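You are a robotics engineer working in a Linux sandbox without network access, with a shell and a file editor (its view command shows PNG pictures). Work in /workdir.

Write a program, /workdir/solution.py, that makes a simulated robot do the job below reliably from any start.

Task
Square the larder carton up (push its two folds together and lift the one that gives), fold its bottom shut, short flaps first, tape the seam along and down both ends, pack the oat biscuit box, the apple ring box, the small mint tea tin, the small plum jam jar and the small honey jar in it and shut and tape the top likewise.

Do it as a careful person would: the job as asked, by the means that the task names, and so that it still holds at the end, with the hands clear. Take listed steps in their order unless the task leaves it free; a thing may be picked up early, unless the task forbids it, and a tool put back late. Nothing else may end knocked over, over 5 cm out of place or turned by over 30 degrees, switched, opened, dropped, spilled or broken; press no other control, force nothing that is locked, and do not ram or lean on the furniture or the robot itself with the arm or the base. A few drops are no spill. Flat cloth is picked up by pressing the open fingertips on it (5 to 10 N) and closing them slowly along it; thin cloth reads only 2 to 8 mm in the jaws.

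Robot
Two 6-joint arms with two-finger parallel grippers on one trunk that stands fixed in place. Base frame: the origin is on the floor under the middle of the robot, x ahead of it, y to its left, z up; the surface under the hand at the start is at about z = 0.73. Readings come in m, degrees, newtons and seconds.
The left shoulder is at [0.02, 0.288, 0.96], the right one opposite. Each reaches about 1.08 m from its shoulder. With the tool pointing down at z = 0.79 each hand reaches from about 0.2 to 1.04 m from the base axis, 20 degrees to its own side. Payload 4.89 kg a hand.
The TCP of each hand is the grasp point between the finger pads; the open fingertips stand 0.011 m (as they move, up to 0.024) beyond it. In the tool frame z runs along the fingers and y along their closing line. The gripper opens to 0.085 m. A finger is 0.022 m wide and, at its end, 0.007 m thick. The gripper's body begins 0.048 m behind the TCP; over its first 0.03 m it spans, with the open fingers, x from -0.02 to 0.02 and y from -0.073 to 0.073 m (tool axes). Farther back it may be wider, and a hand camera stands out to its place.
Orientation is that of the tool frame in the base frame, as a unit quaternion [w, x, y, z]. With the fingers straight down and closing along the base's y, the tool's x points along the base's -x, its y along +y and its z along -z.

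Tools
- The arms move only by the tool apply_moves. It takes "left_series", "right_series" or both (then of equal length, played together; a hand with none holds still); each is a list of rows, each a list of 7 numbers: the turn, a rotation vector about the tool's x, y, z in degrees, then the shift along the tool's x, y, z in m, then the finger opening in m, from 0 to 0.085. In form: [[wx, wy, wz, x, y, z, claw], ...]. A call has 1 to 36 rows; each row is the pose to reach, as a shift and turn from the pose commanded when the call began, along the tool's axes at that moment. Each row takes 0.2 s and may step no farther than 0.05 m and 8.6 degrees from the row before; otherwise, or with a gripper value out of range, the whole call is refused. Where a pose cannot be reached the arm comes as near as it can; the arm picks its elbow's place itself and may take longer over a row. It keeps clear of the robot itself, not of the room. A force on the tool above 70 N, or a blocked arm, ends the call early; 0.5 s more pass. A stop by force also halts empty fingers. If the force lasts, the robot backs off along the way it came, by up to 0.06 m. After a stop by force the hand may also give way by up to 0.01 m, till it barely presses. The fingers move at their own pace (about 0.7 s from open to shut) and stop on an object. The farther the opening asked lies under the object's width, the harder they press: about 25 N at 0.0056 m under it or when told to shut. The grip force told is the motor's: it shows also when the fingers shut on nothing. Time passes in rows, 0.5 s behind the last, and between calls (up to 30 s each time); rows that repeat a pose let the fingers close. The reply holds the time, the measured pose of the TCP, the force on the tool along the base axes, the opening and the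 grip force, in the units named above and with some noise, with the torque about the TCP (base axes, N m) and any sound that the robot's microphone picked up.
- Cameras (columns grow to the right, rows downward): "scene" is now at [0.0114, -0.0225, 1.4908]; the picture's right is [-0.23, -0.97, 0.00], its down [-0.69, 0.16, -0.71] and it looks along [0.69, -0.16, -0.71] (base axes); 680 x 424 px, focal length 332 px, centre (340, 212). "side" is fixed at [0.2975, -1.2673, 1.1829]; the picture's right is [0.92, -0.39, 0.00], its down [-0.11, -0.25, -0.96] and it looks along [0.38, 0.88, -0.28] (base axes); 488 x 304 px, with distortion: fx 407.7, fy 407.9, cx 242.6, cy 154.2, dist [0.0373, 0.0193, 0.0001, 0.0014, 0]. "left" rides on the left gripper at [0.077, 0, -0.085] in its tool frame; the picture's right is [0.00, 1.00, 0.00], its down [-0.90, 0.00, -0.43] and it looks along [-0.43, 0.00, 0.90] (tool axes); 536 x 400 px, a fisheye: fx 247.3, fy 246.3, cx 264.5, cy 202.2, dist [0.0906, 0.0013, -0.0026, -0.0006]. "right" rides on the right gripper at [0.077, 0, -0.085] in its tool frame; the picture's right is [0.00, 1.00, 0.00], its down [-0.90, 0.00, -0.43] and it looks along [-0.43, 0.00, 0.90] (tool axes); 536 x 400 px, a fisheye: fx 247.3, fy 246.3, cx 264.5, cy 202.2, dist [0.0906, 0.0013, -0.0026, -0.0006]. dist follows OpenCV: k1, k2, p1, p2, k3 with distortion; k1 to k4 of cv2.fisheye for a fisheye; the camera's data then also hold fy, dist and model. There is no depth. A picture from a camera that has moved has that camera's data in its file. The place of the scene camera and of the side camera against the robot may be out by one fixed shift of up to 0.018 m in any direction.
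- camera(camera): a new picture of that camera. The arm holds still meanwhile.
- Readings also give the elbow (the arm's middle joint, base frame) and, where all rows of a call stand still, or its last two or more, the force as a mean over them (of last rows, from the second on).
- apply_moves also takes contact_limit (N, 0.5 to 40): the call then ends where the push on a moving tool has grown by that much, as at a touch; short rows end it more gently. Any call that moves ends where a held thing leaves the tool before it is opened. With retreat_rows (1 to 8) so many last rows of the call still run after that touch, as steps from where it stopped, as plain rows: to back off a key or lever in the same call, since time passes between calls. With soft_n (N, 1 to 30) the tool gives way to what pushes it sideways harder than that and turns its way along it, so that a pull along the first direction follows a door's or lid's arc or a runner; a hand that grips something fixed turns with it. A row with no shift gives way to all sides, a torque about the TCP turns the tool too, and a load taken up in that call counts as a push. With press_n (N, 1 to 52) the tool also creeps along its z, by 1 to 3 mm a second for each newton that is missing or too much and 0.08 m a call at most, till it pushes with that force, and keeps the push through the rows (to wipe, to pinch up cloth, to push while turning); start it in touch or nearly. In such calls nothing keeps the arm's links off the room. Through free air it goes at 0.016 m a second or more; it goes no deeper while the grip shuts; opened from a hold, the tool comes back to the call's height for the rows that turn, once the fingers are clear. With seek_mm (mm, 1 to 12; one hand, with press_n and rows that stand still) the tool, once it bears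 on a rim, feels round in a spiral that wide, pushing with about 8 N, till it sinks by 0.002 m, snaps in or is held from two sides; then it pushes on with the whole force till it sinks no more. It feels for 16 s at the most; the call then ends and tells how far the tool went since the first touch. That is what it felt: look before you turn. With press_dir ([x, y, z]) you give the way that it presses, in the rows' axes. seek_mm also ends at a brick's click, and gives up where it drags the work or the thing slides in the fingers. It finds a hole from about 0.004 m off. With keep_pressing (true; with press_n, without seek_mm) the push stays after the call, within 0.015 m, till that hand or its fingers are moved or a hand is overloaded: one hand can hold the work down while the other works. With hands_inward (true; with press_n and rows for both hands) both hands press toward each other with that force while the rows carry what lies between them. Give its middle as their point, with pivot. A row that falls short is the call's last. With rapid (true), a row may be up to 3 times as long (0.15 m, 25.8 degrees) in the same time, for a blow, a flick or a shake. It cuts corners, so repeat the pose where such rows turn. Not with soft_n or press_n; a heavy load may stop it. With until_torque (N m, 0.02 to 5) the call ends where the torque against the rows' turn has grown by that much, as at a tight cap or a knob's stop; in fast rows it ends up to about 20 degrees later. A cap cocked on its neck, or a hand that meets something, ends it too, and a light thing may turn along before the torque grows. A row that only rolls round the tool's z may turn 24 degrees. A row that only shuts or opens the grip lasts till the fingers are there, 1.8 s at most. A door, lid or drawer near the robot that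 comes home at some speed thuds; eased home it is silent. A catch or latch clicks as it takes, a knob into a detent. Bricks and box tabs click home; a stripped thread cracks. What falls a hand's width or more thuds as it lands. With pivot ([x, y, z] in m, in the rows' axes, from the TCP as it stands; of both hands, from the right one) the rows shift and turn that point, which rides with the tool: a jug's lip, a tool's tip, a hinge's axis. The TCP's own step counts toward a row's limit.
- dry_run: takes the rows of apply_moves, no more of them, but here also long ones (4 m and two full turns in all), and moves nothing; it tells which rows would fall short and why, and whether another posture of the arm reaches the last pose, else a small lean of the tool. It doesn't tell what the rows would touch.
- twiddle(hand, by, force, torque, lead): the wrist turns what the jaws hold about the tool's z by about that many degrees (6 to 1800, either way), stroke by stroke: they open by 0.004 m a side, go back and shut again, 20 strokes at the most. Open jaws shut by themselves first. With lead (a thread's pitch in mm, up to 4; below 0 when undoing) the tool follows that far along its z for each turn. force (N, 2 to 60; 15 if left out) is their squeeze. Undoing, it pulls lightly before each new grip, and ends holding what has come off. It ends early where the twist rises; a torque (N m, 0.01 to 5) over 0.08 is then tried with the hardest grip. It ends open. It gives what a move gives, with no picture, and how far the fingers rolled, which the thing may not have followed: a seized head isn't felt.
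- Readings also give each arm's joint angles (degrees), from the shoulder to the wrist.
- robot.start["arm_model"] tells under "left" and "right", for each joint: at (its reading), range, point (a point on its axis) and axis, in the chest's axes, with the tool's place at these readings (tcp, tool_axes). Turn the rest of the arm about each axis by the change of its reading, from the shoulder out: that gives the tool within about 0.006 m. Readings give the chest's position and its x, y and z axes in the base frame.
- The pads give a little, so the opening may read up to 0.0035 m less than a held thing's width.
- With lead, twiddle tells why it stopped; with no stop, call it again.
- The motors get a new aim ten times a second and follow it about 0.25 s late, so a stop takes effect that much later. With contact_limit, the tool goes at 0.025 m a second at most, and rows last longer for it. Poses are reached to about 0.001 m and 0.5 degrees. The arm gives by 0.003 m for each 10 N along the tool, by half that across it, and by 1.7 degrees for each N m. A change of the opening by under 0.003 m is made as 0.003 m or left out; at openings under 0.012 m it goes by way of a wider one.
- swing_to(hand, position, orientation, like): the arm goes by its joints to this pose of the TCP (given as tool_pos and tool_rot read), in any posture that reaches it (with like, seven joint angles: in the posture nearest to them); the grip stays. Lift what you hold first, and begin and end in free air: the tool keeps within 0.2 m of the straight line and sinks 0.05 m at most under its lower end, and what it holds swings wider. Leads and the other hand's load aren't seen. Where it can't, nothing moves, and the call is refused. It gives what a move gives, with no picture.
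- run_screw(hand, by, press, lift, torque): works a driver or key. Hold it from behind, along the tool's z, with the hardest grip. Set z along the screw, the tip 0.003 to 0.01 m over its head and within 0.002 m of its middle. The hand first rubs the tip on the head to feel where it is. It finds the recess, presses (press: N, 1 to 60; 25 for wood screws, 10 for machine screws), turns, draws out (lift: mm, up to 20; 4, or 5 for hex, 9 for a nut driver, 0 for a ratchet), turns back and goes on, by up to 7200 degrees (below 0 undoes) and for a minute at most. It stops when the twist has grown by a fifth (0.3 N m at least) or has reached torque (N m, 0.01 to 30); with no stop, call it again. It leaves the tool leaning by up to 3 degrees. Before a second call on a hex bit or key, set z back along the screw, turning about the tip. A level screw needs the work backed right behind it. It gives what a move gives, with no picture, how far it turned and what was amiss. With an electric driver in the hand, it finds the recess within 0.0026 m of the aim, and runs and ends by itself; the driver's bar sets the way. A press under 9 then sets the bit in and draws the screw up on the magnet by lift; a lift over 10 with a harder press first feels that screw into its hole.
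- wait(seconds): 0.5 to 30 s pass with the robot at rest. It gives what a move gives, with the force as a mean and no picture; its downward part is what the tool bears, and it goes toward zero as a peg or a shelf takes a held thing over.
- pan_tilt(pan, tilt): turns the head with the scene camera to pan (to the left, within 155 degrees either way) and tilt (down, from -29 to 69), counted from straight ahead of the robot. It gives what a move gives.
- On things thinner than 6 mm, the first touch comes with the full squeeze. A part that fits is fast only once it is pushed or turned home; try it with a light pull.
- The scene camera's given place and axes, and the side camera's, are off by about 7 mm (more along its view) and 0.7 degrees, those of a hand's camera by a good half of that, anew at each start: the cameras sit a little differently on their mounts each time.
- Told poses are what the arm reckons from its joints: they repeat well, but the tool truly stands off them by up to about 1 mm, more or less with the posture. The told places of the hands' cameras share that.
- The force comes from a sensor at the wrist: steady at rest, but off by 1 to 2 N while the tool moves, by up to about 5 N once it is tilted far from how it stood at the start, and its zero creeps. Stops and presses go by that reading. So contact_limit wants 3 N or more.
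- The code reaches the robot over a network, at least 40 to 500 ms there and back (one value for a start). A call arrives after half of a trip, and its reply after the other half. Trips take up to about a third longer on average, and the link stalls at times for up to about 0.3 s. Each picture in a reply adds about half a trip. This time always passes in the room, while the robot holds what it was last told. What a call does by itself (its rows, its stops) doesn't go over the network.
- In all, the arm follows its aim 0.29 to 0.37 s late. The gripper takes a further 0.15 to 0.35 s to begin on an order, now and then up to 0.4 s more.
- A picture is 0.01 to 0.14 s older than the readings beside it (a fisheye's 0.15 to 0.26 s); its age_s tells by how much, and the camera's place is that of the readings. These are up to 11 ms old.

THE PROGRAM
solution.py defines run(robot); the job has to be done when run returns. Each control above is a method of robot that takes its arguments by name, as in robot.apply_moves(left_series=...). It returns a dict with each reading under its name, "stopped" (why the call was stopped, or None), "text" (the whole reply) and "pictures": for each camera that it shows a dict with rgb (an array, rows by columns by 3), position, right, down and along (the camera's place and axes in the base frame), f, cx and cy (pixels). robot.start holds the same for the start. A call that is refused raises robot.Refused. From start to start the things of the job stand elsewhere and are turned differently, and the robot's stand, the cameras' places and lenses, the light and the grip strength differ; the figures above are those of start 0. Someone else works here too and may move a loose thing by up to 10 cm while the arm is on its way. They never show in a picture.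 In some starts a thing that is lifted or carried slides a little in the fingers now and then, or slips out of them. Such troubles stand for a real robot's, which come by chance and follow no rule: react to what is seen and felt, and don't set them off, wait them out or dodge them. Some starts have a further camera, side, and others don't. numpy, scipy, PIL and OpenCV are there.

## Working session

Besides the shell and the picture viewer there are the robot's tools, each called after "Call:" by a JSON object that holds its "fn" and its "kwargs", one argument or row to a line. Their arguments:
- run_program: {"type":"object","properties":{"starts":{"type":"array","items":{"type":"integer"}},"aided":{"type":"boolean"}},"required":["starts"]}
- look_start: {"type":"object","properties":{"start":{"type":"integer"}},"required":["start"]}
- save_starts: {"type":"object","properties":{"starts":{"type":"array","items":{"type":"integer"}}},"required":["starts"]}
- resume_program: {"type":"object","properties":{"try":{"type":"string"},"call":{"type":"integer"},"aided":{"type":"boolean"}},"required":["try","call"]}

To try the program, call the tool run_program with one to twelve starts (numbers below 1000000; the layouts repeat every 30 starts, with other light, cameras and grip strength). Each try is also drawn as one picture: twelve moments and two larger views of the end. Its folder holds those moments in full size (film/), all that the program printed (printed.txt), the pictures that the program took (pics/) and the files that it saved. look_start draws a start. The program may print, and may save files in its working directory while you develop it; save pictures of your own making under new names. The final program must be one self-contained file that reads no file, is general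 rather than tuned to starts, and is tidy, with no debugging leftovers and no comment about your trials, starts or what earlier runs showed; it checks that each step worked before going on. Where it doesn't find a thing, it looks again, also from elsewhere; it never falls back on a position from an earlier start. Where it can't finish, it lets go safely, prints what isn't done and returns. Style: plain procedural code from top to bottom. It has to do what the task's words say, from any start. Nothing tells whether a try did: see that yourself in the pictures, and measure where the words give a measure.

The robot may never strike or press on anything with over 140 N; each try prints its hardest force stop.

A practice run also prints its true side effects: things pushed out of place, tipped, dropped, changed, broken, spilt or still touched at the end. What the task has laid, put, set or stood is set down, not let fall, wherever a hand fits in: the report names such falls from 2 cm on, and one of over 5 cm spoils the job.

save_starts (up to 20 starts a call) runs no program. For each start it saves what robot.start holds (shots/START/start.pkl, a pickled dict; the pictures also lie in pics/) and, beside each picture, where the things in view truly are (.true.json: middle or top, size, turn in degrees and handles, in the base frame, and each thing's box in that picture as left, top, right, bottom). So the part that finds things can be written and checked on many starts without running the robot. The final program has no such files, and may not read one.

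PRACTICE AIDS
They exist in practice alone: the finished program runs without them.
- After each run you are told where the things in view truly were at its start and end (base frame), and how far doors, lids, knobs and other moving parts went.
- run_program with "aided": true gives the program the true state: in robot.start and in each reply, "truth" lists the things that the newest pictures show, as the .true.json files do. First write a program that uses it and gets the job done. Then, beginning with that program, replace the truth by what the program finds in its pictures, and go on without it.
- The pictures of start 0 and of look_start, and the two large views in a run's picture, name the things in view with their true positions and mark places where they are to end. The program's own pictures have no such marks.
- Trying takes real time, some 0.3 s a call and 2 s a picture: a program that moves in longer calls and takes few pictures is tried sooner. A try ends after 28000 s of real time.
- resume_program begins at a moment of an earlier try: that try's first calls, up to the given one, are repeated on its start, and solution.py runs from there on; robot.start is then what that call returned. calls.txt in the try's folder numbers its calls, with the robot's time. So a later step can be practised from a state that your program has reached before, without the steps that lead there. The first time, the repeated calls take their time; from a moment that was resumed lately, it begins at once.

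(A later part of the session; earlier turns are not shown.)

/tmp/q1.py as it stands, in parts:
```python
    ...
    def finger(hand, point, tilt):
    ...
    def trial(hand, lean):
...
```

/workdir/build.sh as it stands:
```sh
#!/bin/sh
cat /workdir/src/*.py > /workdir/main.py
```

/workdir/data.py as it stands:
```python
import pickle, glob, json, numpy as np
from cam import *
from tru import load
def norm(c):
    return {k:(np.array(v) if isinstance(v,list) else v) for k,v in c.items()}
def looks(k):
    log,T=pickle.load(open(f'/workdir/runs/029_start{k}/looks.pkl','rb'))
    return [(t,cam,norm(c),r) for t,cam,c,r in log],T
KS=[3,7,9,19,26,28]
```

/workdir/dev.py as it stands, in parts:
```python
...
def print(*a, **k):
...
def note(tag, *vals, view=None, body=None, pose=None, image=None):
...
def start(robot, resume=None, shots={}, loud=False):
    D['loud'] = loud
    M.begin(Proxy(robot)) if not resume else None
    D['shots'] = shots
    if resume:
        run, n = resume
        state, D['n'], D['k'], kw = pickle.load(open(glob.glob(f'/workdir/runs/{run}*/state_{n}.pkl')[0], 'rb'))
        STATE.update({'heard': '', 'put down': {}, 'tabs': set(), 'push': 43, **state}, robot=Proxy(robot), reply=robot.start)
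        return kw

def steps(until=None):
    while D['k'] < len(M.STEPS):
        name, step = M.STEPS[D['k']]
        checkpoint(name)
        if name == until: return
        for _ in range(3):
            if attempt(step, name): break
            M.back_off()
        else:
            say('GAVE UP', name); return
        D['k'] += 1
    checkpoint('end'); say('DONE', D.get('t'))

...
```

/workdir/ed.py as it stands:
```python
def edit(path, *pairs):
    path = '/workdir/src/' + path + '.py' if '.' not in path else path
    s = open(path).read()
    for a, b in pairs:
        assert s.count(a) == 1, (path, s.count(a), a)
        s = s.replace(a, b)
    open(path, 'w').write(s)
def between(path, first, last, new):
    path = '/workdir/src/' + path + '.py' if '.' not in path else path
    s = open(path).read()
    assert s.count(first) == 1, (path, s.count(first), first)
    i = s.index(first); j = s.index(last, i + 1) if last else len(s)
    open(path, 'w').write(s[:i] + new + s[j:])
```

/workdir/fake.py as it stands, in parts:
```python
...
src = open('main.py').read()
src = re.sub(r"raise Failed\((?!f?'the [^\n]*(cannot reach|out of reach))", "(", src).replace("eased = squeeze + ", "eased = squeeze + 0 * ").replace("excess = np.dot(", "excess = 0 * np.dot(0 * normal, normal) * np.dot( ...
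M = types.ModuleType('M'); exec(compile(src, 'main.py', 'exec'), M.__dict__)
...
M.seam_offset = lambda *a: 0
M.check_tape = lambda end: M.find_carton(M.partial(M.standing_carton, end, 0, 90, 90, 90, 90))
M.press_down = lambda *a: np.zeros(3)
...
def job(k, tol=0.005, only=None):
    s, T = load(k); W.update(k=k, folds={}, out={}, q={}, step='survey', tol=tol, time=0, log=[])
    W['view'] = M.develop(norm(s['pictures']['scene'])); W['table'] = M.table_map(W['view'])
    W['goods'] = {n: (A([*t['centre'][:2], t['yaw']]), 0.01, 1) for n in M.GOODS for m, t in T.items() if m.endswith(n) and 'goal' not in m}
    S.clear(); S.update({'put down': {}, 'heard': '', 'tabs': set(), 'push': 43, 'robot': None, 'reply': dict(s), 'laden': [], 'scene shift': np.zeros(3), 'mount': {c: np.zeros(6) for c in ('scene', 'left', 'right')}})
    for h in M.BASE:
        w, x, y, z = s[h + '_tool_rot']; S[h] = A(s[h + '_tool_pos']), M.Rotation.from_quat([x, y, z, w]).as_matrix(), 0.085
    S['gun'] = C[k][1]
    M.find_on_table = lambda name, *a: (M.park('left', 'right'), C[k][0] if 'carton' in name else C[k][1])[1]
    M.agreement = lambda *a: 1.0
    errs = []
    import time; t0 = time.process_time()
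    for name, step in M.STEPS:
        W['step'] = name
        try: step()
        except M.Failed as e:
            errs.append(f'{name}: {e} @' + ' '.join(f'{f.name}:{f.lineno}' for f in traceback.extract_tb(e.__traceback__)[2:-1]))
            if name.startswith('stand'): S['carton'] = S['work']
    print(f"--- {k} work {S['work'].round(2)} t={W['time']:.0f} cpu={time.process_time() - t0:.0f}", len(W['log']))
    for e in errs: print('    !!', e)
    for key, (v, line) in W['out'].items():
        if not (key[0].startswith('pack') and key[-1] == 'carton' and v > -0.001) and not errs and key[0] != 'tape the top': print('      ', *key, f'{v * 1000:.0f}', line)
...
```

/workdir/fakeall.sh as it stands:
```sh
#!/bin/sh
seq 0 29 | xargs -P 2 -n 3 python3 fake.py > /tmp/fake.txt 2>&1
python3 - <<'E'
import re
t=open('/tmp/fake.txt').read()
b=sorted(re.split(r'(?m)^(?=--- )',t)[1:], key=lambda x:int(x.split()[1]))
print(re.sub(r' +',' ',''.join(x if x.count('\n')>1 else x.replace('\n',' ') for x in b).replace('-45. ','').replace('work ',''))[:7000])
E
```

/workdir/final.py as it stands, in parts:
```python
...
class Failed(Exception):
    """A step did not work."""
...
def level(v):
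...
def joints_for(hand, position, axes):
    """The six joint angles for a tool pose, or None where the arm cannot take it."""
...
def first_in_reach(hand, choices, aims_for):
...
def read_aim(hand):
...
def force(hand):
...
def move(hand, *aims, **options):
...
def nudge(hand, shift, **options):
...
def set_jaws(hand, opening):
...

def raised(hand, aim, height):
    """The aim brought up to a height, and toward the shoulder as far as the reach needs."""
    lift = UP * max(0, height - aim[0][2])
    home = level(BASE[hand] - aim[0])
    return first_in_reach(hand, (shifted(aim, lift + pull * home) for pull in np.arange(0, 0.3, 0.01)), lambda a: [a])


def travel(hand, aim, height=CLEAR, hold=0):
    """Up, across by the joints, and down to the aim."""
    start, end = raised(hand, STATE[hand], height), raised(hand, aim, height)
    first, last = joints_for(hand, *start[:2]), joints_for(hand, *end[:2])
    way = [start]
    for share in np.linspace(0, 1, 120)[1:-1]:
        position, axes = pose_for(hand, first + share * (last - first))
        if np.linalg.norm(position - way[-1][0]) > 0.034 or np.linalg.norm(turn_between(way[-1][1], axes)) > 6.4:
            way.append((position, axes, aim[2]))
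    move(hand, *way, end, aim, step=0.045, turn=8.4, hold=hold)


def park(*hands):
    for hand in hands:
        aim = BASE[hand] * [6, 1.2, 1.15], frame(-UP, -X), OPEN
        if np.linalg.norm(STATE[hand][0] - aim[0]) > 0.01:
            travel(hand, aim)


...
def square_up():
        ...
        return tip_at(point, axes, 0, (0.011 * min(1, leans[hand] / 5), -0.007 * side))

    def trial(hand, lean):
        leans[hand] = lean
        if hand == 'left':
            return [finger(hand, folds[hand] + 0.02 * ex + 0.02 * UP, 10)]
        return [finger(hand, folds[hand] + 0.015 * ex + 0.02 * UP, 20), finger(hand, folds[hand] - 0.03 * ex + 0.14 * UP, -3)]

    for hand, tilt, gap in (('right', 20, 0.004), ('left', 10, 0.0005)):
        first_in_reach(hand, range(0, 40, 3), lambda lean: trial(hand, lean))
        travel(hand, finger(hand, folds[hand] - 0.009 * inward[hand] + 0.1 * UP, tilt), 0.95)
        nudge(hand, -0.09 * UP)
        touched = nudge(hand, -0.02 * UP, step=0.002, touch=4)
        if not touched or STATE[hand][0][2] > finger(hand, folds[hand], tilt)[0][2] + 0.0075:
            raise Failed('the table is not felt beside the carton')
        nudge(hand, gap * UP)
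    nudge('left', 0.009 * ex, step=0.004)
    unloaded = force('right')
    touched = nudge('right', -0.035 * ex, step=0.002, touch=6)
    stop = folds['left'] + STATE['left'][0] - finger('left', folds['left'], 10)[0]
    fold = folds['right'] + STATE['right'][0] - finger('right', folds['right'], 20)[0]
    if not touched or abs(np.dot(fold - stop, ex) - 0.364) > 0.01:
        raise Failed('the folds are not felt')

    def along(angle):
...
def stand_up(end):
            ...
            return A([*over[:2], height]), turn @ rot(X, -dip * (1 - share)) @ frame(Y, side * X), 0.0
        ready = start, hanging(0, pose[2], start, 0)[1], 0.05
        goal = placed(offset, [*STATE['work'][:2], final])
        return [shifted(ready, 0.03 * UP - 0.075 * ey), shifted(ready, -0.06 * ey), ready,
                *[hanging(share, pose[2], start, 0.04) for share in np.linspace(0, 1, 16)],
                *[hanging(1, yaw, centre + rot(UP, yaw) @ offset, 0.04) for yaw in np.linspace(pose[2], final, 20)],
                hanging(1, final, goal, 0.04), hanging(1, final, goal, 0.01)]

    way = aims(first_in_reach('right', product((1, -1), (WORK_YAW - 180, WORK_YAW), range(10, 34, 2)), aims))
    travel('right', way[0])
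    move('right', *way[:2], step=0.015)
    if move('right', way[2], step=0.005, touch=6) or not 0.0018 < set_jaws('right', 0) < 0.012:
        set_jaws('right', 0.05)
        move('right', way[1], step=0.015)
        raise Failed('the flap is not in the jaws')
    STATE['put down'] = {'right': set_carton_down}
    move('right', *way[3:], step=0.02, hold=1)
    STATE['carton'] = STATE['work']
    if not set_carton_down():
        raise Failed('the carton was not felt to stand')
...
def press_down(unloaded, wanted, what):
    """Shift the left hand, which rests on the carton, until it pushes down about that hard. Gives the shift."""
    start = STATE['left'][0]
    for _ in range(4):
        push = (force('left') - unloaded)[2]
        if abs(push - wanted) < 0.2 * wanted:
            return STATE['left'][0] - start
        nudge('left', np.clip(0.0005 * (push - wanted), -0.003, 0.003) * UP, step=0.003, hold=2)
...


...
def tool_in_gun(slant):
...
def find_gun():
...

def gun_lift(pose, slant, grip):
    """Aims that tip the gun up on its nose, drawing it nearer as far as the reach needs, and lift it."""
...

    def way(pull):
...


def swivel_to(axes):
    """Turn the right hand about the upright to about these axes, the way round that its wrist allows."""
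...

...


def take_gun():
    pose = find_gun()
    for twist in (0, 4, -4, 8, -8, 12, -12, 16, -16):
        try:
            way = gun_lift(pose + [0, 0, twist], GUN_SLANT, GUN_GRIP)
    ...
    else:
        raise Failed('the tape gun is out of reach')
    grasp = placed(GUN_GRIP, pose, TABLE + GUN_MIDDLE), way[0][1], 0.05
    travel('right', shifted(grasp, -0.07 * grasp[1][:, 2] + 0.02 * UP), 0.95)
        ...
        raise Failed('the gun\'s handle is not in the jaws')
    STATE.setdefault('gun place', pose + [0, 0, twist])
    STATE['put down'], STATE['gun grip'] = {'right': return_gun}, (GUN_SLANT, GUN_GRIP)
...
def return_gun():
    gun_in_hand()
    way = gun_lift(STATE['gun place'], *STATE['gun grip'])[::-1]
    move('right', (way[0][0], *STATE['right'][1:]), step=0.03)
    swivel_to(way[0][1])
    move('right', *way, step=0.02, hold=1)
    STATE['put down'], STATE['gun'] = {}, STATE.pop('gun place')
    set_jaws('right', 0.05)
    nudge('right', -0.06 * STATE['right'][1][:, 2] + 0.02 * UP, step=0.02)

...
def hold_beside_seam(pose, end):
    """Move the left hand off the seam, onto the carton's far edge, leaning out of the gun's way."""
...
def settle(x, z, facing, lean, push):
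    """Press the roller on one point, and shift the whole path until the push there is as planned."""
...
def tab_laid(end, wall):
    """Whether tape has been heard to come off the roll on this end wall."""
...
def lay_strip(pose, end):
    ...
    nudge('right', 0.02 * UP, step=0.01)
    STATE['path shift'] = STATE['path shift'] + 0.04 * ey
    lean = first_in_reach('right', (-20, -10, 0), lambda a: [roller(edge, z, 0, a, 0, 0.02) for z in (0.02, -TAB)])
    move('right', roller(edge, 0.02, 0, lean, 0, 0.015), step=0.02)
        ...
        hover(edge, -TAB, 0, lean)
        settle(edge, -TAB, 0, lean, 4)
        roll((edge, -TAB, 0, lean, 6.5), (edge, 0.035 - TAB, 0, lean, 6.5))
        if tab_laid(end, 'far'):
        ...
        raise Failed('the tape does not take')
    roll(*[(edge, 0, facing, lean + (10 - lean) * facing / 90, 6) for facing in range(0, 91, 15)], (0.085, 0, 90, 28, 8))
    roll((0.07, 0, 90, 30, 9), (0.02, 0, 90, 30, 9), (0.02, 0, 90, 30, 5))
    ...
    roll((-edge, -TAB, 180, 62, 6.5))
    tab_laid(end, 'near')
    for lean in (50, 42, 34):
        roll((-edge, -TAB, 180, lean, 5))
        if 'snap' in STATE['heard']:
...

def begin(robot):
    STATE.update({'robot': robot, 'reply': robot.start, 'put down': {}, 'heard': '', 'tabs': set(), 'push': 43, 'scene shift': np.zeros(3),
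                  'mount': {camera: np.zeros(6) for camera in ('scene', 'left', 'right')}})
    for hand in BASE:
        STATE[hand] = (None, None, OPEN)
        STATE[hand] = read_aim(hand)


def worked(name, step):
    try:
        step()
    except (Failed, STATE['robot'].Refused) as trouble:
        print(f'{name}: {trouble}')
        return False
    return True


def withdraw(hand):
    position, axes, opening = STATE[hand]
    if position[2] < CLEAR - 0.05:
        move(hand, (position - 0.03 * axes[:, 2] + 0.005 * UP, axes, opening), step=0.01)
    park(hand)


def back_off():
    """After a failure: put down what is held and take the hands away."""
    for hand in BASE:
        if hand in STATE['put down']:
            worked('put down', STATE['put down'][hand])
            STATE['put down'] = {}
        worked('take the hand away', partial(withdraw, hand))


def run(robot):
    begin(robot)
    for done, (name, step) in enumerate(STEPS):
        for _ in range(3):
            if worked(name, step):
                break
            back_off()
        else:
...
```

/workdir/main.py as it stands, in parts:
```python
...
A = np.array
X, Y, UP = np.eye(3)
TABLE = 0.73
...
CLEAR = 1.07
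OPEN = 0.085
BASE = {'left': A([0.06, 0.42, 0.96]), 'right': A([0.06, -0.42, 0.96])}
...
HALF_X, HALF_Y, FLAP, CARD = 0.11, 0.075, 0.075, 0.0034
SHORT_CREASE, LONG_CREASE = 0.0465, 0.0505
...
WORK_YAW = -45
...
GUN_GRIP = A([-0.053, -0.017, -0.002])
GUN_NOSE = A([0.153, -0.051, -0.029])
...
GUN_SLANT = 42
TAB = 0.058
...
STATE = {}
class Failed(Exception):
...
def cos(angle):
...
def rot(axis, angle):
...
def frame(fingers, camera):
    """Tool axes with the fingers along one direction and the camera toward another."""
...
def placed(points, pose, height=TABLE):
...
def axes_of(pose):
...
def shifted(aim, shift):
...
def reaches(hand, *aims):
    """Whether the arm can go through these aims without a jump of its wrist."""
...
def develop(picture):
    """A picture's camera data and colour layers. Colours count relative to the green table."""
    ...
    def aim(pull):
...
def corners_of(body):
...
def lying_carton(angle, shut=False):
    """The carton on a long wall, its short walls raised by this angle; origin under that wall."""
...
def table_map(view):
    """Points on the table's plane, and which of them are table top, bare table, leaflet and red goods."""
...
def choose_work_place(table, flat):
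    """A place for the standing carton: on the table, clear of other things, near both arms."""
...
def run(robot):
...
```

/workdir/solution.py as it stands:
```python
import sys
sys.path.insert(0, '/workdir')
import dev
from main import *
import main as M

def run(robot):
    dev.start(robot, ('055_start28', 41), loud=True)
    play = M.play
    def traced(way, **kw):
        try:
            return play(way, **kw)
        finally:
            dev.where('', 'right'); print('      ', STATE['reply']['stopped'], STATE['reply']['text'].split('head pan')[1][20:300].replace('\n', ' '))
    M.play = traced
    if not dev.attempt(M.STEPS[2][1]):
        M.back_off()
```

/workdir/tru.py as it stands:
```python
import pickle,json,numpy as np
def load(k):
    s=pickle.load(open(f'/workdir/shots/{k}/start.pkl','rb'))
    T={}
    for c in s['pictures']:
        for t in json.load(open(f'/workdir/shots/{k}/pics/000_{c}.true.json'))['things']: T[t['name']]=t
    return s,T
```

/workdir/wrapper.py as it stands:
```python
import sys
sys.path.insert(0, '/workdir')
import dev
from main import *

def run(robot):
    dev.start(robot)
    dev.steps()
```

```bash
cd /workdir && cat > /tmp/q3.py <<'E'
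import sys; sys.path.insert(0,'/workdir')
import pickle, numpy as np, glob, re
from main import *
np.set_printoptions(suppress=True, precision=3, linewidth=200)
C = pickle.load(open('/workdir/coarse.pkl','rb'))
import fake
def opts(pose, work, end, angle=86):
    ey = axes_of(pose)[1]
    middle = A([HALF_Y * cos(angle), 0, HALF_Y + CARD])
    corners = corners_of(lying_carton(angle, end == 'top')) - middle
    pinch = A([HALF_Y * cos(angle), 0.03 - LONG_CREASE - FLAP, HALF_Y + CARD / 2])
    start = placed(middle + pinch, pose)
    offset = rot(X, -90) @ pinch
    centre = start - rot(UP, pose[2]) @ offset
    def aims(choice):
        side, final, dip = choice
        def hanging(share, yaw, over, gap):
            turn = rot(UP, yaw) @ rot(X, -90 * share)
            height = TABLE + gap - ((corners - pinch) @ turn.T)[:, 2].min()
            return A([*over[:2], height]), turn @ rot(X, -dip * (1 - share)) @ frame(Y, side * X), 0.0
        ready = start, hanging(0, pose[2], start, 0)[1], 0.05
        goal = placed(offset, [*work[:2], final])
        return [shifted(ready, 0.03 * UP - 0.075 * ey), shifted(ready, -0.06 * ey), ready,
                *[hanging(share, pose[2], start, 0.04) for share in np.linspace(0, 1, 16)],
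                *[hanging(1, yaw, centre + rot(UP, yaw) @ offset, 0.04) for yaw in np.linspace(pose[2], final, 20)],
                hanging(1, final, goal, 0.04), hanging(1, final, goal, 0.01)]
    out = []
    for side, final in product((1, -1), (WORK_YAW - 180, WORK_YAW)):
        out.append(next((d for d in range(10, 44, 2) if reaches('right', *aims((side, final, d)))), '--'))
    return out
from data import norm
from tru import load
for k in range(30):
    s, T = load(k)
    table = table_map(develop(norm(s['pictures']['scene'])))
    pose = C[k][0]; work = choose_work_place(table, pose)
    p1 = np.append(pose[:2] + 0.055 * axes_of(pose)[0][:2], pose[2])
    p2 = np.append(work[:2] + 0.036 * axes_of(work)[1][:2], work[2])
    pin = [re.findall(r'pinch: (\S+)', open(f).read()) for f in sorted(glob.glob(f'/workdir/runs/05[345]_start{k}/log.txt'))]
    print(k, round(pose[2]), opts(p1, work, 'bottom'), opts(p2, work, 'top'), pin)
E
python /tmp/q3.py
```

```text
0 -80 [16, 16, '--', 16] [12, 12, '--', 12] []
1 -104 [10, 10, '--', 10] [10, 10, '--', 10] [['0.0035']]
2 -85 [10, 10, '--', 10] [10, 10, '--', 10] [['0.0037', '0.0037']]
3 -101 [10, '--', '--', '--'] [10, '--', '--', '--'] [['0.0052']]
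4 -100 [10, 10, '--', 10] [10, 10, '--', 10] [['0.0044', '0.0041']]
5 -90 [10, 10, '--', 10] [10, 10, '--', 10] [['0.0036', '0.004']]
6 -89 [10, 10, '--', 10] [10, 10, '--', 10] [['0.0035', '0.0035']]
7 -95 [10, '--', '--', '--'] [10, 10, '--', 10] [['0.0043']]
8 -109 [10, 10, '--', 10] [10, 10, '--', 10] [['0.006', '0.0044']]
9 -58 [10, 10, '--', 10] [10, 10, '--', 10] [['0.0036', '0.0036']]
10 -72 [10, 10, '--', 10] [10, 10, '--', 10] [['0.0036', '0.004']]
11 -95 [10, 10, '--', 10] [10, 10, '--', 10] [['0.0034', '0.0061']]
12 -89 [16, 16, '--', 16] [16, 16, '--', 16] [['0.0068', '0.0044']]
13 -99 [10, 10, '--', 10] [10, 10, '--', 10] [['0.0044', '0.0044']]
14 -92 [10, 10, '--', 10] [12, 12, '--', 12] [['0.004', '0.0052']]
15 -68 [10, 10, '--', 10] [10, 10, '--', 10] [['0.0052', '0.0048']]
16 -90 [10, 10, '--', 10] [10, 10, '--', 10] [['0.0036', '0.0036']]
17 -90 [10, 10, '--', 10] [10, 10, '--', 10] [['0.0036', '0.0036']]
18 -60 [10, 10, '--', 10] [10, 10, '--', 10] [['0.0038', '0.0046']]
19 -65 [10, 10, '--', 10] [10, 10, '--', 10] [[]]
20 -68 [10, 10, '--', 10] [10, 10, '--', 10] [[]]
21 -98 [10, '--', '--', '--'] [10, 10, '--', 10] [['0.0036']]
22 -91 [10, 10, '--', 10] [10, 10, '--', 10] [['0.0059', '0.0056']]
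23 -97 [10, 10, '--', 10] [10, 10, '--', 10] [[]]
24 -89 [10, 10, '--', 10] [12, 12, '--', 12] [['0.004', '0.004']]
25 -85 [18, 18, '--', 18] [14, 14, '--', 14] [['0.0096', '0.0076']]
26 -91 [10, '--', '--', '--'] [10, '--', '--', '--'] [['0.0035', '0.0035']]
27 -82 [10, 10, '--', 10] [10, 10, '--', 10] [['0.0057', '0.0051']]
28 -29 [42, 42, '--', 16] [10, 10, '--', 10] [[]]
29 -109 [10, 10, '--', 10] [10, 10, '--', 10] []
```

```bash
cd /workdir && for d in runs/054* runs/055*; do grep -E 'roll: \(-0.1134 -0.0(17|58) 180' $d/log.txt | sed -E 's/.*roll: \(-0.1134 -0.0([0-9]+) 180 ([0-9]+) ([0-9.]+)\) \[([-0-9.]+) [^]]*\] [0-9.]+ \[[^]]*\] *(heard: )?/\1:\2:\4 /' | tr '\n' '|' | sed -E 's/17:62:/ /g; s/58:/B/g; s/ +\|/|/g' | cut -c1-260 | sed "s#^#${d:5} #"; echo; done | grep -v '^$'
```

```text
054_start10  -3.1 rip| -3.6|B62:-4.8 rip|B50:-3.8|B42:-5.1 snap| -1.9 rip| -4.0|B62:-6.0 rip, snap, rip|B50:-4.3|B42:-6.0 snap|
054_start11  -3.1 rip| -4.9|B62:-4.5 rip, rip|B50:-3.9|B42:-5.3 snap|
054_start12  -3.6 rip| -5.3|B62:-6.4 rip, rip|B50:-5.0|B42:-7.0 snap| -6.4 rip| -7.3| -4.0|B62:-6.9 rip, rip, snap, rip|B50:-4.2|B42:-6.1 snap|
054_start13  -3.9 rip| -6.0|B62:-5.6 rip, rip|B50:-4.7|B42:-6.3 snap|
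054_start14  -6.7 rip| -7.8| -4.7|B62:-7.2 rip|B50:-5.3|B42:-6.9 snap|
054_start15  -8.7 rip| -9.9| -4.0|B62:-6.7 rip|B50:-5.7|B42:-7.5 snap| -6.2 rip| -7.3| -4.8|B62:-7.3 rip, rip, snap, rip|B50:-4.4|B42:-7.2 snap|
054_start16  -7.6 rip| -8.8| -4.5|B62:-7.0 rip, rip|B50:-5.4|B42:-6.9 snap| -7.8 rip| -9.0| -5.3|B62:-7.5 rip, rip, snap, rip|B50:-5.4|B42:-5.9 snap|
055_start17  -2.5| -4.3 rip|B62:-5.3 rip, rip|B50:-5.1|B42:-5.5 snap| -5.7 rip| -7.4| -4.0|B62:-7.5 rip, rip, snap, rip|B50:-5.6|B42:-7.9 snap|
055_start18  1.1| -1.2| -3.9 rip|B62:-5.8 rip, rip|B50:-4.6|B42:-6.7 snap| -0.7198| -2.4 rip| -4.5|B62:-5.4 rip, rip, snap, rip|B50:-4.6|B42:-7.2 snap|
055_start21  -8.6 rip| -9.4| -4.5|B62:-8.6 rip|B50:-5.8|B42:-5.2 snap|
055_start22  -3.5| -4.8 rip|B62:-6.1 rip, rip|B50:-4.3|B42:-6.0 snap| -3.3| -4.8 rip|B62:-5.7 rip, rip, snap, rip|B50:-4.5|B42:-5.6 snap|
055_start24  -4.4 rip| -4.8|B62:-7.3 rip, rip|B50:-6.1|B42:-6.1 snap| -6.5 rip| -7.6| -4.0|B62:-6.5 rip, rip, snap, rip|B50:-5.0|B42:-6.7 snap|
055_start25  -2.8| -5.2|B62:-6.1 rip|B50:-5.6|B42:-5.6 snap| -4.7| -5.6|B62:-5.9 rip, snap, rip|B50:-4.6|B42:-6.0 snap|
055_start26  -5.4 rip| -4.6|B62:-6.4 rip, rip|B50:-4.5|B42:-5.8 snap| -5.7 rip| -6.6|B62:-5.7 rip, rip, snap, rip|B50:-5.6|B42:-6.5 snap|
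055_start27  -4.0 rip| -4.5|B62:-4.8 rip|B50:-2.6|B42:-4.9 snap| -2.0| -4.3|B62:-4.7|B50:-4.3 snap, rip| -2.3| -3.3|B62:-5.6 rip, snap, rip|B50:-3.6|B42:-6.5 snap|
```

```bash
cd /workdir && for d in runs/054* runs/055*; do grep -E 'roll: \((0.1134 -0.023|0.085|0.02 0 90 30 5|-0.1284)' $d/log.txt | sed -E 's/.*roll: \(([-0-9.]+) [^)]*\) \[([-0-9.]+) [-0-9.e]+ ([-0-9.]+)\] [0-9.]+ \[[^]]*\] *(heard: )?/\1:\2,\3 /' | sed -E 's/rip/r/g; s/[,|] r/r/g; s/0.1134:([0-9.]+),[-0-9.]+/F\1/; s/^[-0-9.]+:[-0-9.]+,/ /' | tr '\n' '|' | cut -c1-200 | sed "s#^#${d:5} #"; echo; done | grep -v '^$'
```

```text
054_start10 F5.6 rr| 7.5 r r| 7.3 rr| 0.4 rrrrr rr|F5.4 snaprr| 6.5 r r| 4.0 rr| -0.4 rrrrr rr|
054_start11 F5.6 rr| 6.1 rr| 1.7 rr| 0.6 rrrrr rr|
054_start12 F5.7 rr| 6.4 r r| 4.6 rr| -1.3 rrrrr rr|F6.3 snapr| 5.4 r r| 4.8 rr| -1.8 rrrr rrr|
054_start13 F5.2 rr| 6.1 r r| 1.7 rr| -1.3 rrrrr rr|
054_start14 F4.6 r| 7.7 rr r| 6.6 rrr| 0.9 rrrr rr|
054_start15 F5.8 r| 6.7 r r| 5.1 rr| -0.6 rrrr rrr|F5.7 snaprr| 5.7 r r| 2.4 rr| -0.6 rrrrr rr|
054_start16 F6.8 rr| 6.8 r r| 5.3 rr| 0.6 rrrr rrr|F6.5 snaprr| 6.5 r r| 3.8 rr| 0.4 rrrrr rr|
055_start17 F6.4 r| 7.3 r r| 4.2 rr| 1.1 rrrr rr|F6.0 snaprr| 9.1 rr| 6.5 rr| 2.2 rrrrr rr|
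055_start18 F5.9 rr| 8.0 r r| 7.4 rrr| 0.5 rrrr rr|F5.4 snapr| 9.0 r rr| 4.6 rr| 0.8 rrrrr rr|
055_start21 F6.5 r| 11.2 r r| 8.4 rr| 0.6 rrrr rrr|
055_start22 F4.7 rr| 6.7 rr| 5.1 rrr| -1.8 rrrr rr|F5.5 snaprr| 6.2 r r| 5.3 rr| -0.9 rrr rrr|
055_start24 F6.5 rrr| 7.0 r r| 4.2 rr| 0 rrrrr rr|F5.6 snaprr| 7.2 rr| 2.6 rr| 0.5 rrrr rrr|
055_start25 F4.1 r| 8.1 rr r| 6.6 rrr| -0.2 rrrr rr|F4.8 r, snaprr| 6.2 r r| 2.8 rrr| -0.8 rrrr rr|
055_start26 F5.8 r| 6.2 rr| 4.0 rrr| -1.1 rrrr rr|F6.5 snaprr| 5.8 r r| 1.8 rr| -1.3 rrrr rrr|
055_start27 F4.9 r| 6.5 rr r| 6.7 rr| -0.5 rrrr rr|F4.4 snapr| 4.0 rr r| 0.8 rr| -1.0 rrrr rr|F5.2 snapr| 4.9 r r| 0.4 rr| -1.0 rrrrr rr|
```

```bash
cd /workdir && python - <<'E'
from ed import edit, between
# squaring: push the carton clear where the hand rests on something beside it
between('d_carton', "    for hand, tilt, gap in (('right', 20, 0.004)", "    nudge('left', 0.009 * ex", '''    def touch_down(hand, tilt):
        """Feel for the table beside a fold. Gives how high the hand is held up."""
        travel(hand, finger(hand, folds[hand] - 0.009 * inward[hand] + 0.1 * UP, tilt), 0.95)
        nudge(hand, -0.075 * UP)
        if not nudge(hand, -0.035 * UP, step=0.003, touch=4):
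            raise Failed('the table is not felt beside the carton')
        note('table', hand, STATE[hand][0][2] - finger(hand, folds[hand], tilt)[0][2])
        return STATE[hand][0][2] - finger(hand, folds[hand], tilt)[0][2]

    for hand, tilt, gap, highest in (('right', 20, 0.004, 0.0065), ('left', 10, 0.0005, 0.005)):
        first_in_reach(hand, range(0, 40, 3), lambda lean: trial(hand, lean))
        if touch_down(hand, tilt) > highest + STATE['shoves'].count(hand) * 0.003:
            park(*(other for other in BASE if other != hand))
            touch_down(hand, -4)
            move(hand, shifted(STATE[hand], 0.002 * UP), shifted(STATE[hand], 0.002 * UP + 0.04 * inward[hand]), step=0.004)
            nudge(hand, 0.02 * UP - 0.01 * inward[hand])
            STATE['shoves'].append(hand)
            raise Failed('the carton had to be pushed clear of its neighbours first')
        nudge(hand, gap * UP)
''')
edit('d_carton',
  ("way = aims(first_in_reach('right', product((1, -1), (WORK_YAW - 180, WORK_YAW), range(10, 34, 2)), aims))",
   "way = aims(first_in_reach('right', product(range(10, 34, 2), (1, -1), (WORK_YAW - 180, WORK_YAW)), aims))"),
  ("        side, final, dip = choice", "        dip, side, final = choice"),
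  ("set_jaws('right', 0) < 0.012", "set_jaws('right', 0) < 0.025"))
between('a_base', "def raised(", "def travel(", '''def raised(hand, aim, height):
    """The aim brought up to a height; drawn toward the shoulder, and rolled off the wrist's stop, as far as the reach needs."""
    joints = joints_for(hand, *aim[:2])
    roll = 0 if joints is None else joints[5]
    lift = UP * max(0, height - aim[0][2])
    home = level(BASE[hand] - aim[0])
    for turn, pull in product((0, 20, -20), np.arange(0, 0.3, 0.01)):
        high = aim[0] + lift + pull * home, aim[1] @ rot(UP, turn), aim[2]
        if reaches(hand, high) and abs(joints_for(hand, *high[:2])[5] - roll) < 180:
            return high
    raise Failed(f'the {hand} hand cannot reach')


''')
between('a_base', "def park(", None, '''def parking(hand):
    return BASE[hand] * [6, 1.2, 1.15], frame(-UP, -X), OPEN


def park(*hands):
    for hand in hands:
        if np.linalg.norm(STATE[hand][0] - parking(hand)[0]) > 0.01:
            travel(hand, parking(hand))


''')
between('e_tape', "def gun_lift(", "def swivel_to(", '''def gun_lift(pose, slant, grip, pulls):
    """The nearest place to this pose where the arm can tip the gun up on its nose and lift it, and the aims for that."""
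    home = level(BASE['right'] - placed(grip, pose))

    def way(place, draw):
        start, aims = placed(grip, place), []
        for angle in np.linspace(0, 65, 25):
            gun = rot(UP, place[2]) @ rot(Y, angle)
            aims.append((start - (gun @ (GUN_NOSE - grip))[2] * UP + home * draw * angle / 65, gun @ tool_in_gun(slant), 0.0))
        hanging = rot(UP, place[2]) @ rot(Y, 90) @ tool_in_gun(slant)
        spot = BASE['right'] - 0.52 * home
        return aims + [shifted(aims[-1], 0.03 * UP + 0.01 * home), (A([*spot[:2], TABLE + 0.31]), hanging, 0.0)]

    for pull, twist in sorted(product(pulls, range(-16, 17, 4)), key=lambda change: change[0] / 0.03 + abs(change[1]) / 16):
        place = pose + [*pull * home[:2], twist]
        for draw in np.arange(0, 0.25, 0.02):
            aims = way(place, draw)
            if reaches('right', *aims):
                return place, aims
    raise Failed('the tape gun\\'s place is out of reach')


''')
between('e_tape', "    pose = find_gun()\n", "    grasp = placed(GUN_GRIP", '''    pose = find_gun()
    way = gun_lift(pose, GUN_SLANT, GUN_GRIP, [0])[1]
''')
edit('e_tape',
  ("STATE.setdefault('gun place', pose + [0, 0, twist])", "STATE.setdefault('gun place', pose + STATE['gun offset'])"),
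  ("""    way = gun_lift(STATE['gun place'], *STATE['gun grip'])[::-1]
    move('right', (way[0][0], *STATE['right'][1:]), step=0.03)
    swivel_to(way[0][1])
    move('right', *way, step=0.02, hold=1)
    note('gun down', force('right'))
    STATE['put down'], STATE['gun'] = {}, STATE.pop('gun place')
""", """    place, way = gun_lift(STATE['gun place'], *STATE['gun grip'], (0, 0.01, 0.02, 0.03))
    move('right', (way[-1][0], *STATE['right'][1:]), step=0.03)
    swivel_to(way[-1][1])
    move('right', *way[::-1], step=0.02, hold=1)
    note('gun down', force('right'), place - STATE['gun place'])
    STATE['put down'], STATE['gun'], STATE['gun offset'] = {}, place, STATE.pop('gun place') - place
"""),
  ("    STATE['path shift'] = STATE['path shift'] + 0.04 * ey\n", "    STATE['path shift'] = STATE['path shift'] + 0.04 * ey - 0.001 * UP\n"),
  ("""        settle(edge, -TAB, 0, lean, 4)
        roll((edge, -TAB, 0, lean, 6.5), (edge, 0.035 - TAB, 0, lean, 6.5))""", """        settle(edge, -TAB, 0, lean, 5)
        roll((edge, -TAB, 0, lean, 8), (edge, 0.035 - TAB, 0, lean, 8))"""))
between('e_tape', "    roll(*[(edge, 0, facing", "    tab_laid(end, 'near')", '''    roll(*[(edge, 0, facing, lean + (10 - lean) * facing / 90, 7.5) for facing in range(0, 91, 15)])
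    for x, lean in ((0.1, 19), (0.07, 30), (0.02, 30)):
        settle(x, 0, 90, lean, 9)
    roll((0.02, 0, 90, 30, 6))
    hold_beside_seam(pose, end)
    for x, lean in ((0.02, 30), (-0.035, 42), (-0.09, 55)):
        settle(x, 0, 90, lean, 8.5)
    roll((-edge, 0, 90, 60, 7.5), (-edge - 0.015, 0, 90, 62, 5))
    STATE['path shift'] = STATE['path shift'] - 0.004 * ex
    roll((-edge, -0.014, 180, 62, 0, 0.004), (-edge, -0.017, 180, 62, 3))
    settle(-edge, -0.017, 180, 62, 6.5)
    roll((-edge, -TAB, 180, 62, 8))
''')
edit('e_tape', ("roll((-edge, -TAB, 180, lean, 5))", "roll((-edge, -TAB, 180, lean, 6))"))
between('g_run', "def begin(", "def run(", '''def begin(robot):
    STATE.update({'robot': robot, 'reply': robot.start, 'put down': {}, 'heard': '', 'tabs': set(), 'push': 43, 'shoves': [],
                  'gun offset': np.zeros(3), 'scene shift': np.zeros(3), 'mount': {camera: np.zeros(6) for camera in ('scene', *BASE)}})
    for hand in BASE:
        STATE[hand] = (None, None, OPEN)
        STATE[hand] = read_aim(hand)


def worked(name, step):
    try:
        step()
    except (Failed, STATE['robot'].Refused) as trouble:
        print(f'{name}: {trouble}')
        return False
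    return True


def lower_and_open(hand):
    nudge(hand, (TABLE - STATE[hand][0][2]) * UP, step=0.005, touch=4)
    set_jaws(hand, STATE['reply'][hand + '_width'] + 0.015)


def withdraw(hand):
    position, axes, opening = STATE[hand]
    if position[2] < CLEAR - 0.05:
        move(hand, (position - 0.03 * axes[:, 2] + 0.005 * UP, axes, opening), step=0.01)
    park(hand)


def swing_home(hand):
    position, axes, _ = parking(hand)
    STATE['reply'] = STATE['robot'].swing_to(hand=hand, position=position.tolist(), orientation=np.roll(Rotation.from_matrix(axes).as_quat(), 1).tolist(),
                                             like=np.insert(joints_for(hand, position, axes), 2, 0).tolist())
    STATE[hand] = read_aim(hand)


def back_off():
    """After a failure: put down what is held and take the hands away."""
    for hand in BASE:
        for _ in range(2):
            if hand in STATE['put down']:
                worked('put down', STATE['put down'][hand])
        if STATE['put down'].pop(hand, None):
            worked('let go', partial(lower_and_open, hand))
        if not worked('take the hand away', partial(withdraw, hand)):
            worked('swing the hand away', partial(swing_home, hand))


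''')
edit('fake.py', ("'push': 43, 'robot'", "'push': 43, 'shoves': [], 'gun offset': np.zeros(3), 'robot'"))
edit('dev.py', ("'push': 43, **state", "'push': 43, 'shoves': [], 'gun offset': np.zeros(3), **state"))
E
./build.sh; grep -n "def play" -A14 fake.py | head -20
```

```text
65:def play(way, step=0.04, turn=8.0, hold=0, touch=None, **kw):
66-    st = traceback.extract_stack(); W['line'] = next(f'{f.name}:{f.lineno}' for f in st[::-1][1:] if f.name not in ('move', 'nudge', 'travel', 'set_jaws', 'park')) + ('T' if any(f.name == 'travel' for f in st) else '')
67-    rows = M.rows_along(way, step, turn)
68-    W['time'] += 0.2 * (len(rows) + hold) + 0.8
69-    if touch and step <= 0.002: rows = rows[:max(1, len(rows) // 2)]
70-    for i, row in enumerate(rows):
71-        S.update(row)
72-        if step > 0.01 or i % 3 == 0 or i == len(rows) - 1: check(list(row))
73-    for h in way[0]: S['reply'][h + '_width'] = S[h][2]
74-    S['heard'] += 'rip snap' if abs(W.get('lean', 0)) < 99 else ''
75-    return bool(touch and step <= 0.002)
76-M.play = play
77-M.force = lambda h: np.zeros(3)
78-M.snap = lambda c: W['view']
79-M.read_aim = lambda h: S[h]
```

```bash
cd /workdir && python - <<'E'
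from ed import edit
edit('d_carton', ("nudge(hand, -0.035 * UP, step=0.003, touch=4)", "nudge(hand, -0.035 * UP, step=0.002, touch=4)"))
edit('g_run', ("        for _ in range(3):\n            if worked(name, step):", "        for _ in range(4):\n            if worked(name, step):"))
edit('dev.py', ("        for _ in range(3):\n            if attempt", "        for _ in range(4):\n            if attempt"))
edit('fake.py', (""".replace("eased = squeeze + ",""", """.replace("> highest +", "> 1 + highest +").replace("nudge(hand, -0.035 * UP, step=0.002", "nudge(hand, -0.048 * UP, step=0.002").replace("eased = squeeze + ","""))
E
./build.sh; cp wrapper.py solution.py; time ./fakeall.sh
```

```text
--- 0 [ 0.73 -0.27 ] t=1155 cpu=10 6 --- 1 [ 0.82 -0.21 ] t=1280 cpu=11 9 --- 2 [ 0.79 -0.18 ] t=1095 cpu=8 5 --- 3 [ 0.85 -0.18 ] t=1316 cpu=13 10 --- 4 [ 0.64 -0.19 ] t=1148 cpu=10 6 --- 5 [ 0.78 -0.28 ] t=1234 cpu=10 8 --- 6 [ 0.74 -0.17 ] t=1307 cpu=12 10 --- 7 [ 0.88 -0.35 ] t=1097 cpu=9 5
 square the carton up left knuckle plum 4 touch_down:593
 tape the bottom left joint carton -1 hold_beside_seam:972
--- 8 [ 0.77 -0.23 ] t=1237 cpu=11 8 --- 9 [ 0.72 -0.19 ] t=1231 cpu=11 8 --- 10 [ 0.77 -0.27 ] t=1245 cpu=11 8 --- 11 [ 0.74 -0.25 ] t=1109 cpu=9 5 --- 12 [ 0.74 -0.35 ] t=1106 cpu=9 5 --- 13 [ 0.76 -0.19 ] t=1093 cpu=8 5 --- 14 [ 0.77 -0.31 ] t=1151 cpu=9 6 --- 15 [ 0.78 -0.25 ] t=1106 cpu=8 5 --- 16 [ 0.75 -0.22 ] t=1145 cpu=9 6
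 square the carton up left knuckle plum 2 square_up:641
--- 17 [ 0.84 -0.24 ] t=1187 cpu=9 7 --- 18 [ 0.75 -0.27 ] t=1103 cpu=8 5 --- 19 [ 0.74 -0.27 ] t=1197 cpu=9 7 --- 20 [ 0.8 -0.28 ] t=1319 cpu=11 9
 square the carton up right joint gun 4 touch_down:593
--- 21 [ 0.84 -0.17 ] t=1320 cpu=12 10 --- 22 [ 0.84 -0.24 ] t=1218 cpu=9 7 --- 23 [ 0.78 -0.14 ] t=1219 cpu=9 8
 square the carton up left knuckle plum 3 square_up:638
 square the carton up left knuckle honey 3 square_up:641
--- 24 [ 0.78 -0.3 ] t=1107 cpu=8 5 --- 25 [ 0.68 -0.26 ] t=1138 cpu=9 6 --- 26 [ 0.9 -0.3 ] t=1254 cpu=10 8
 tape the bottom left joint carton -1 hold_beside_seam:972
--- 27 [ 0.78 -0.21 ] t=1183 cpu=9 7 --- 28 [ 0.73 -0.25 ] t=1097 cpu=9 5 --- 29 [ 0.79 -0.18 ] t=1162 cpu=9 6 
real	2m32.276s
user	4m53.716s
sys	0m1.310s
```

```bash
cd /workdir && cat solution.py && ls runs | tail -5 && grep -n "shoves\|gun offset" main.py | head -20
```

```text
import sys
sys.path.insert(0, '/workdir')
import dev
from main import *

def run(robot):
    dev.start(robot)
    dev.steps()
055_start25
055_start26
055_start27
055_start28
056_start28
600:        if touch_down(hand, tilt) > highest + STATE['shoves'].count(hand) * 0.003:
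605:            STATE['shoves'].append(hand)
907:    STATE.setdefault('gun place', pose + STATE['gun offset'])
937:    STATE['put down'], STATE['gun'], STATE['gun offset'] = {}, place, STATE.pop('gun place') - place
1326:    STATE.update({'robot': robot, 'reply': robot.start, 'put down': {}, 'heard': '', 'tabs': set(), 'push': 43, 'shoves': [],
1327:                  'gun offset': np.zeros(3), 'scene shift': np.zeros(3), 'mount': {camera: np.zeros(6) for camera in ('scene', *BASE)}})
```

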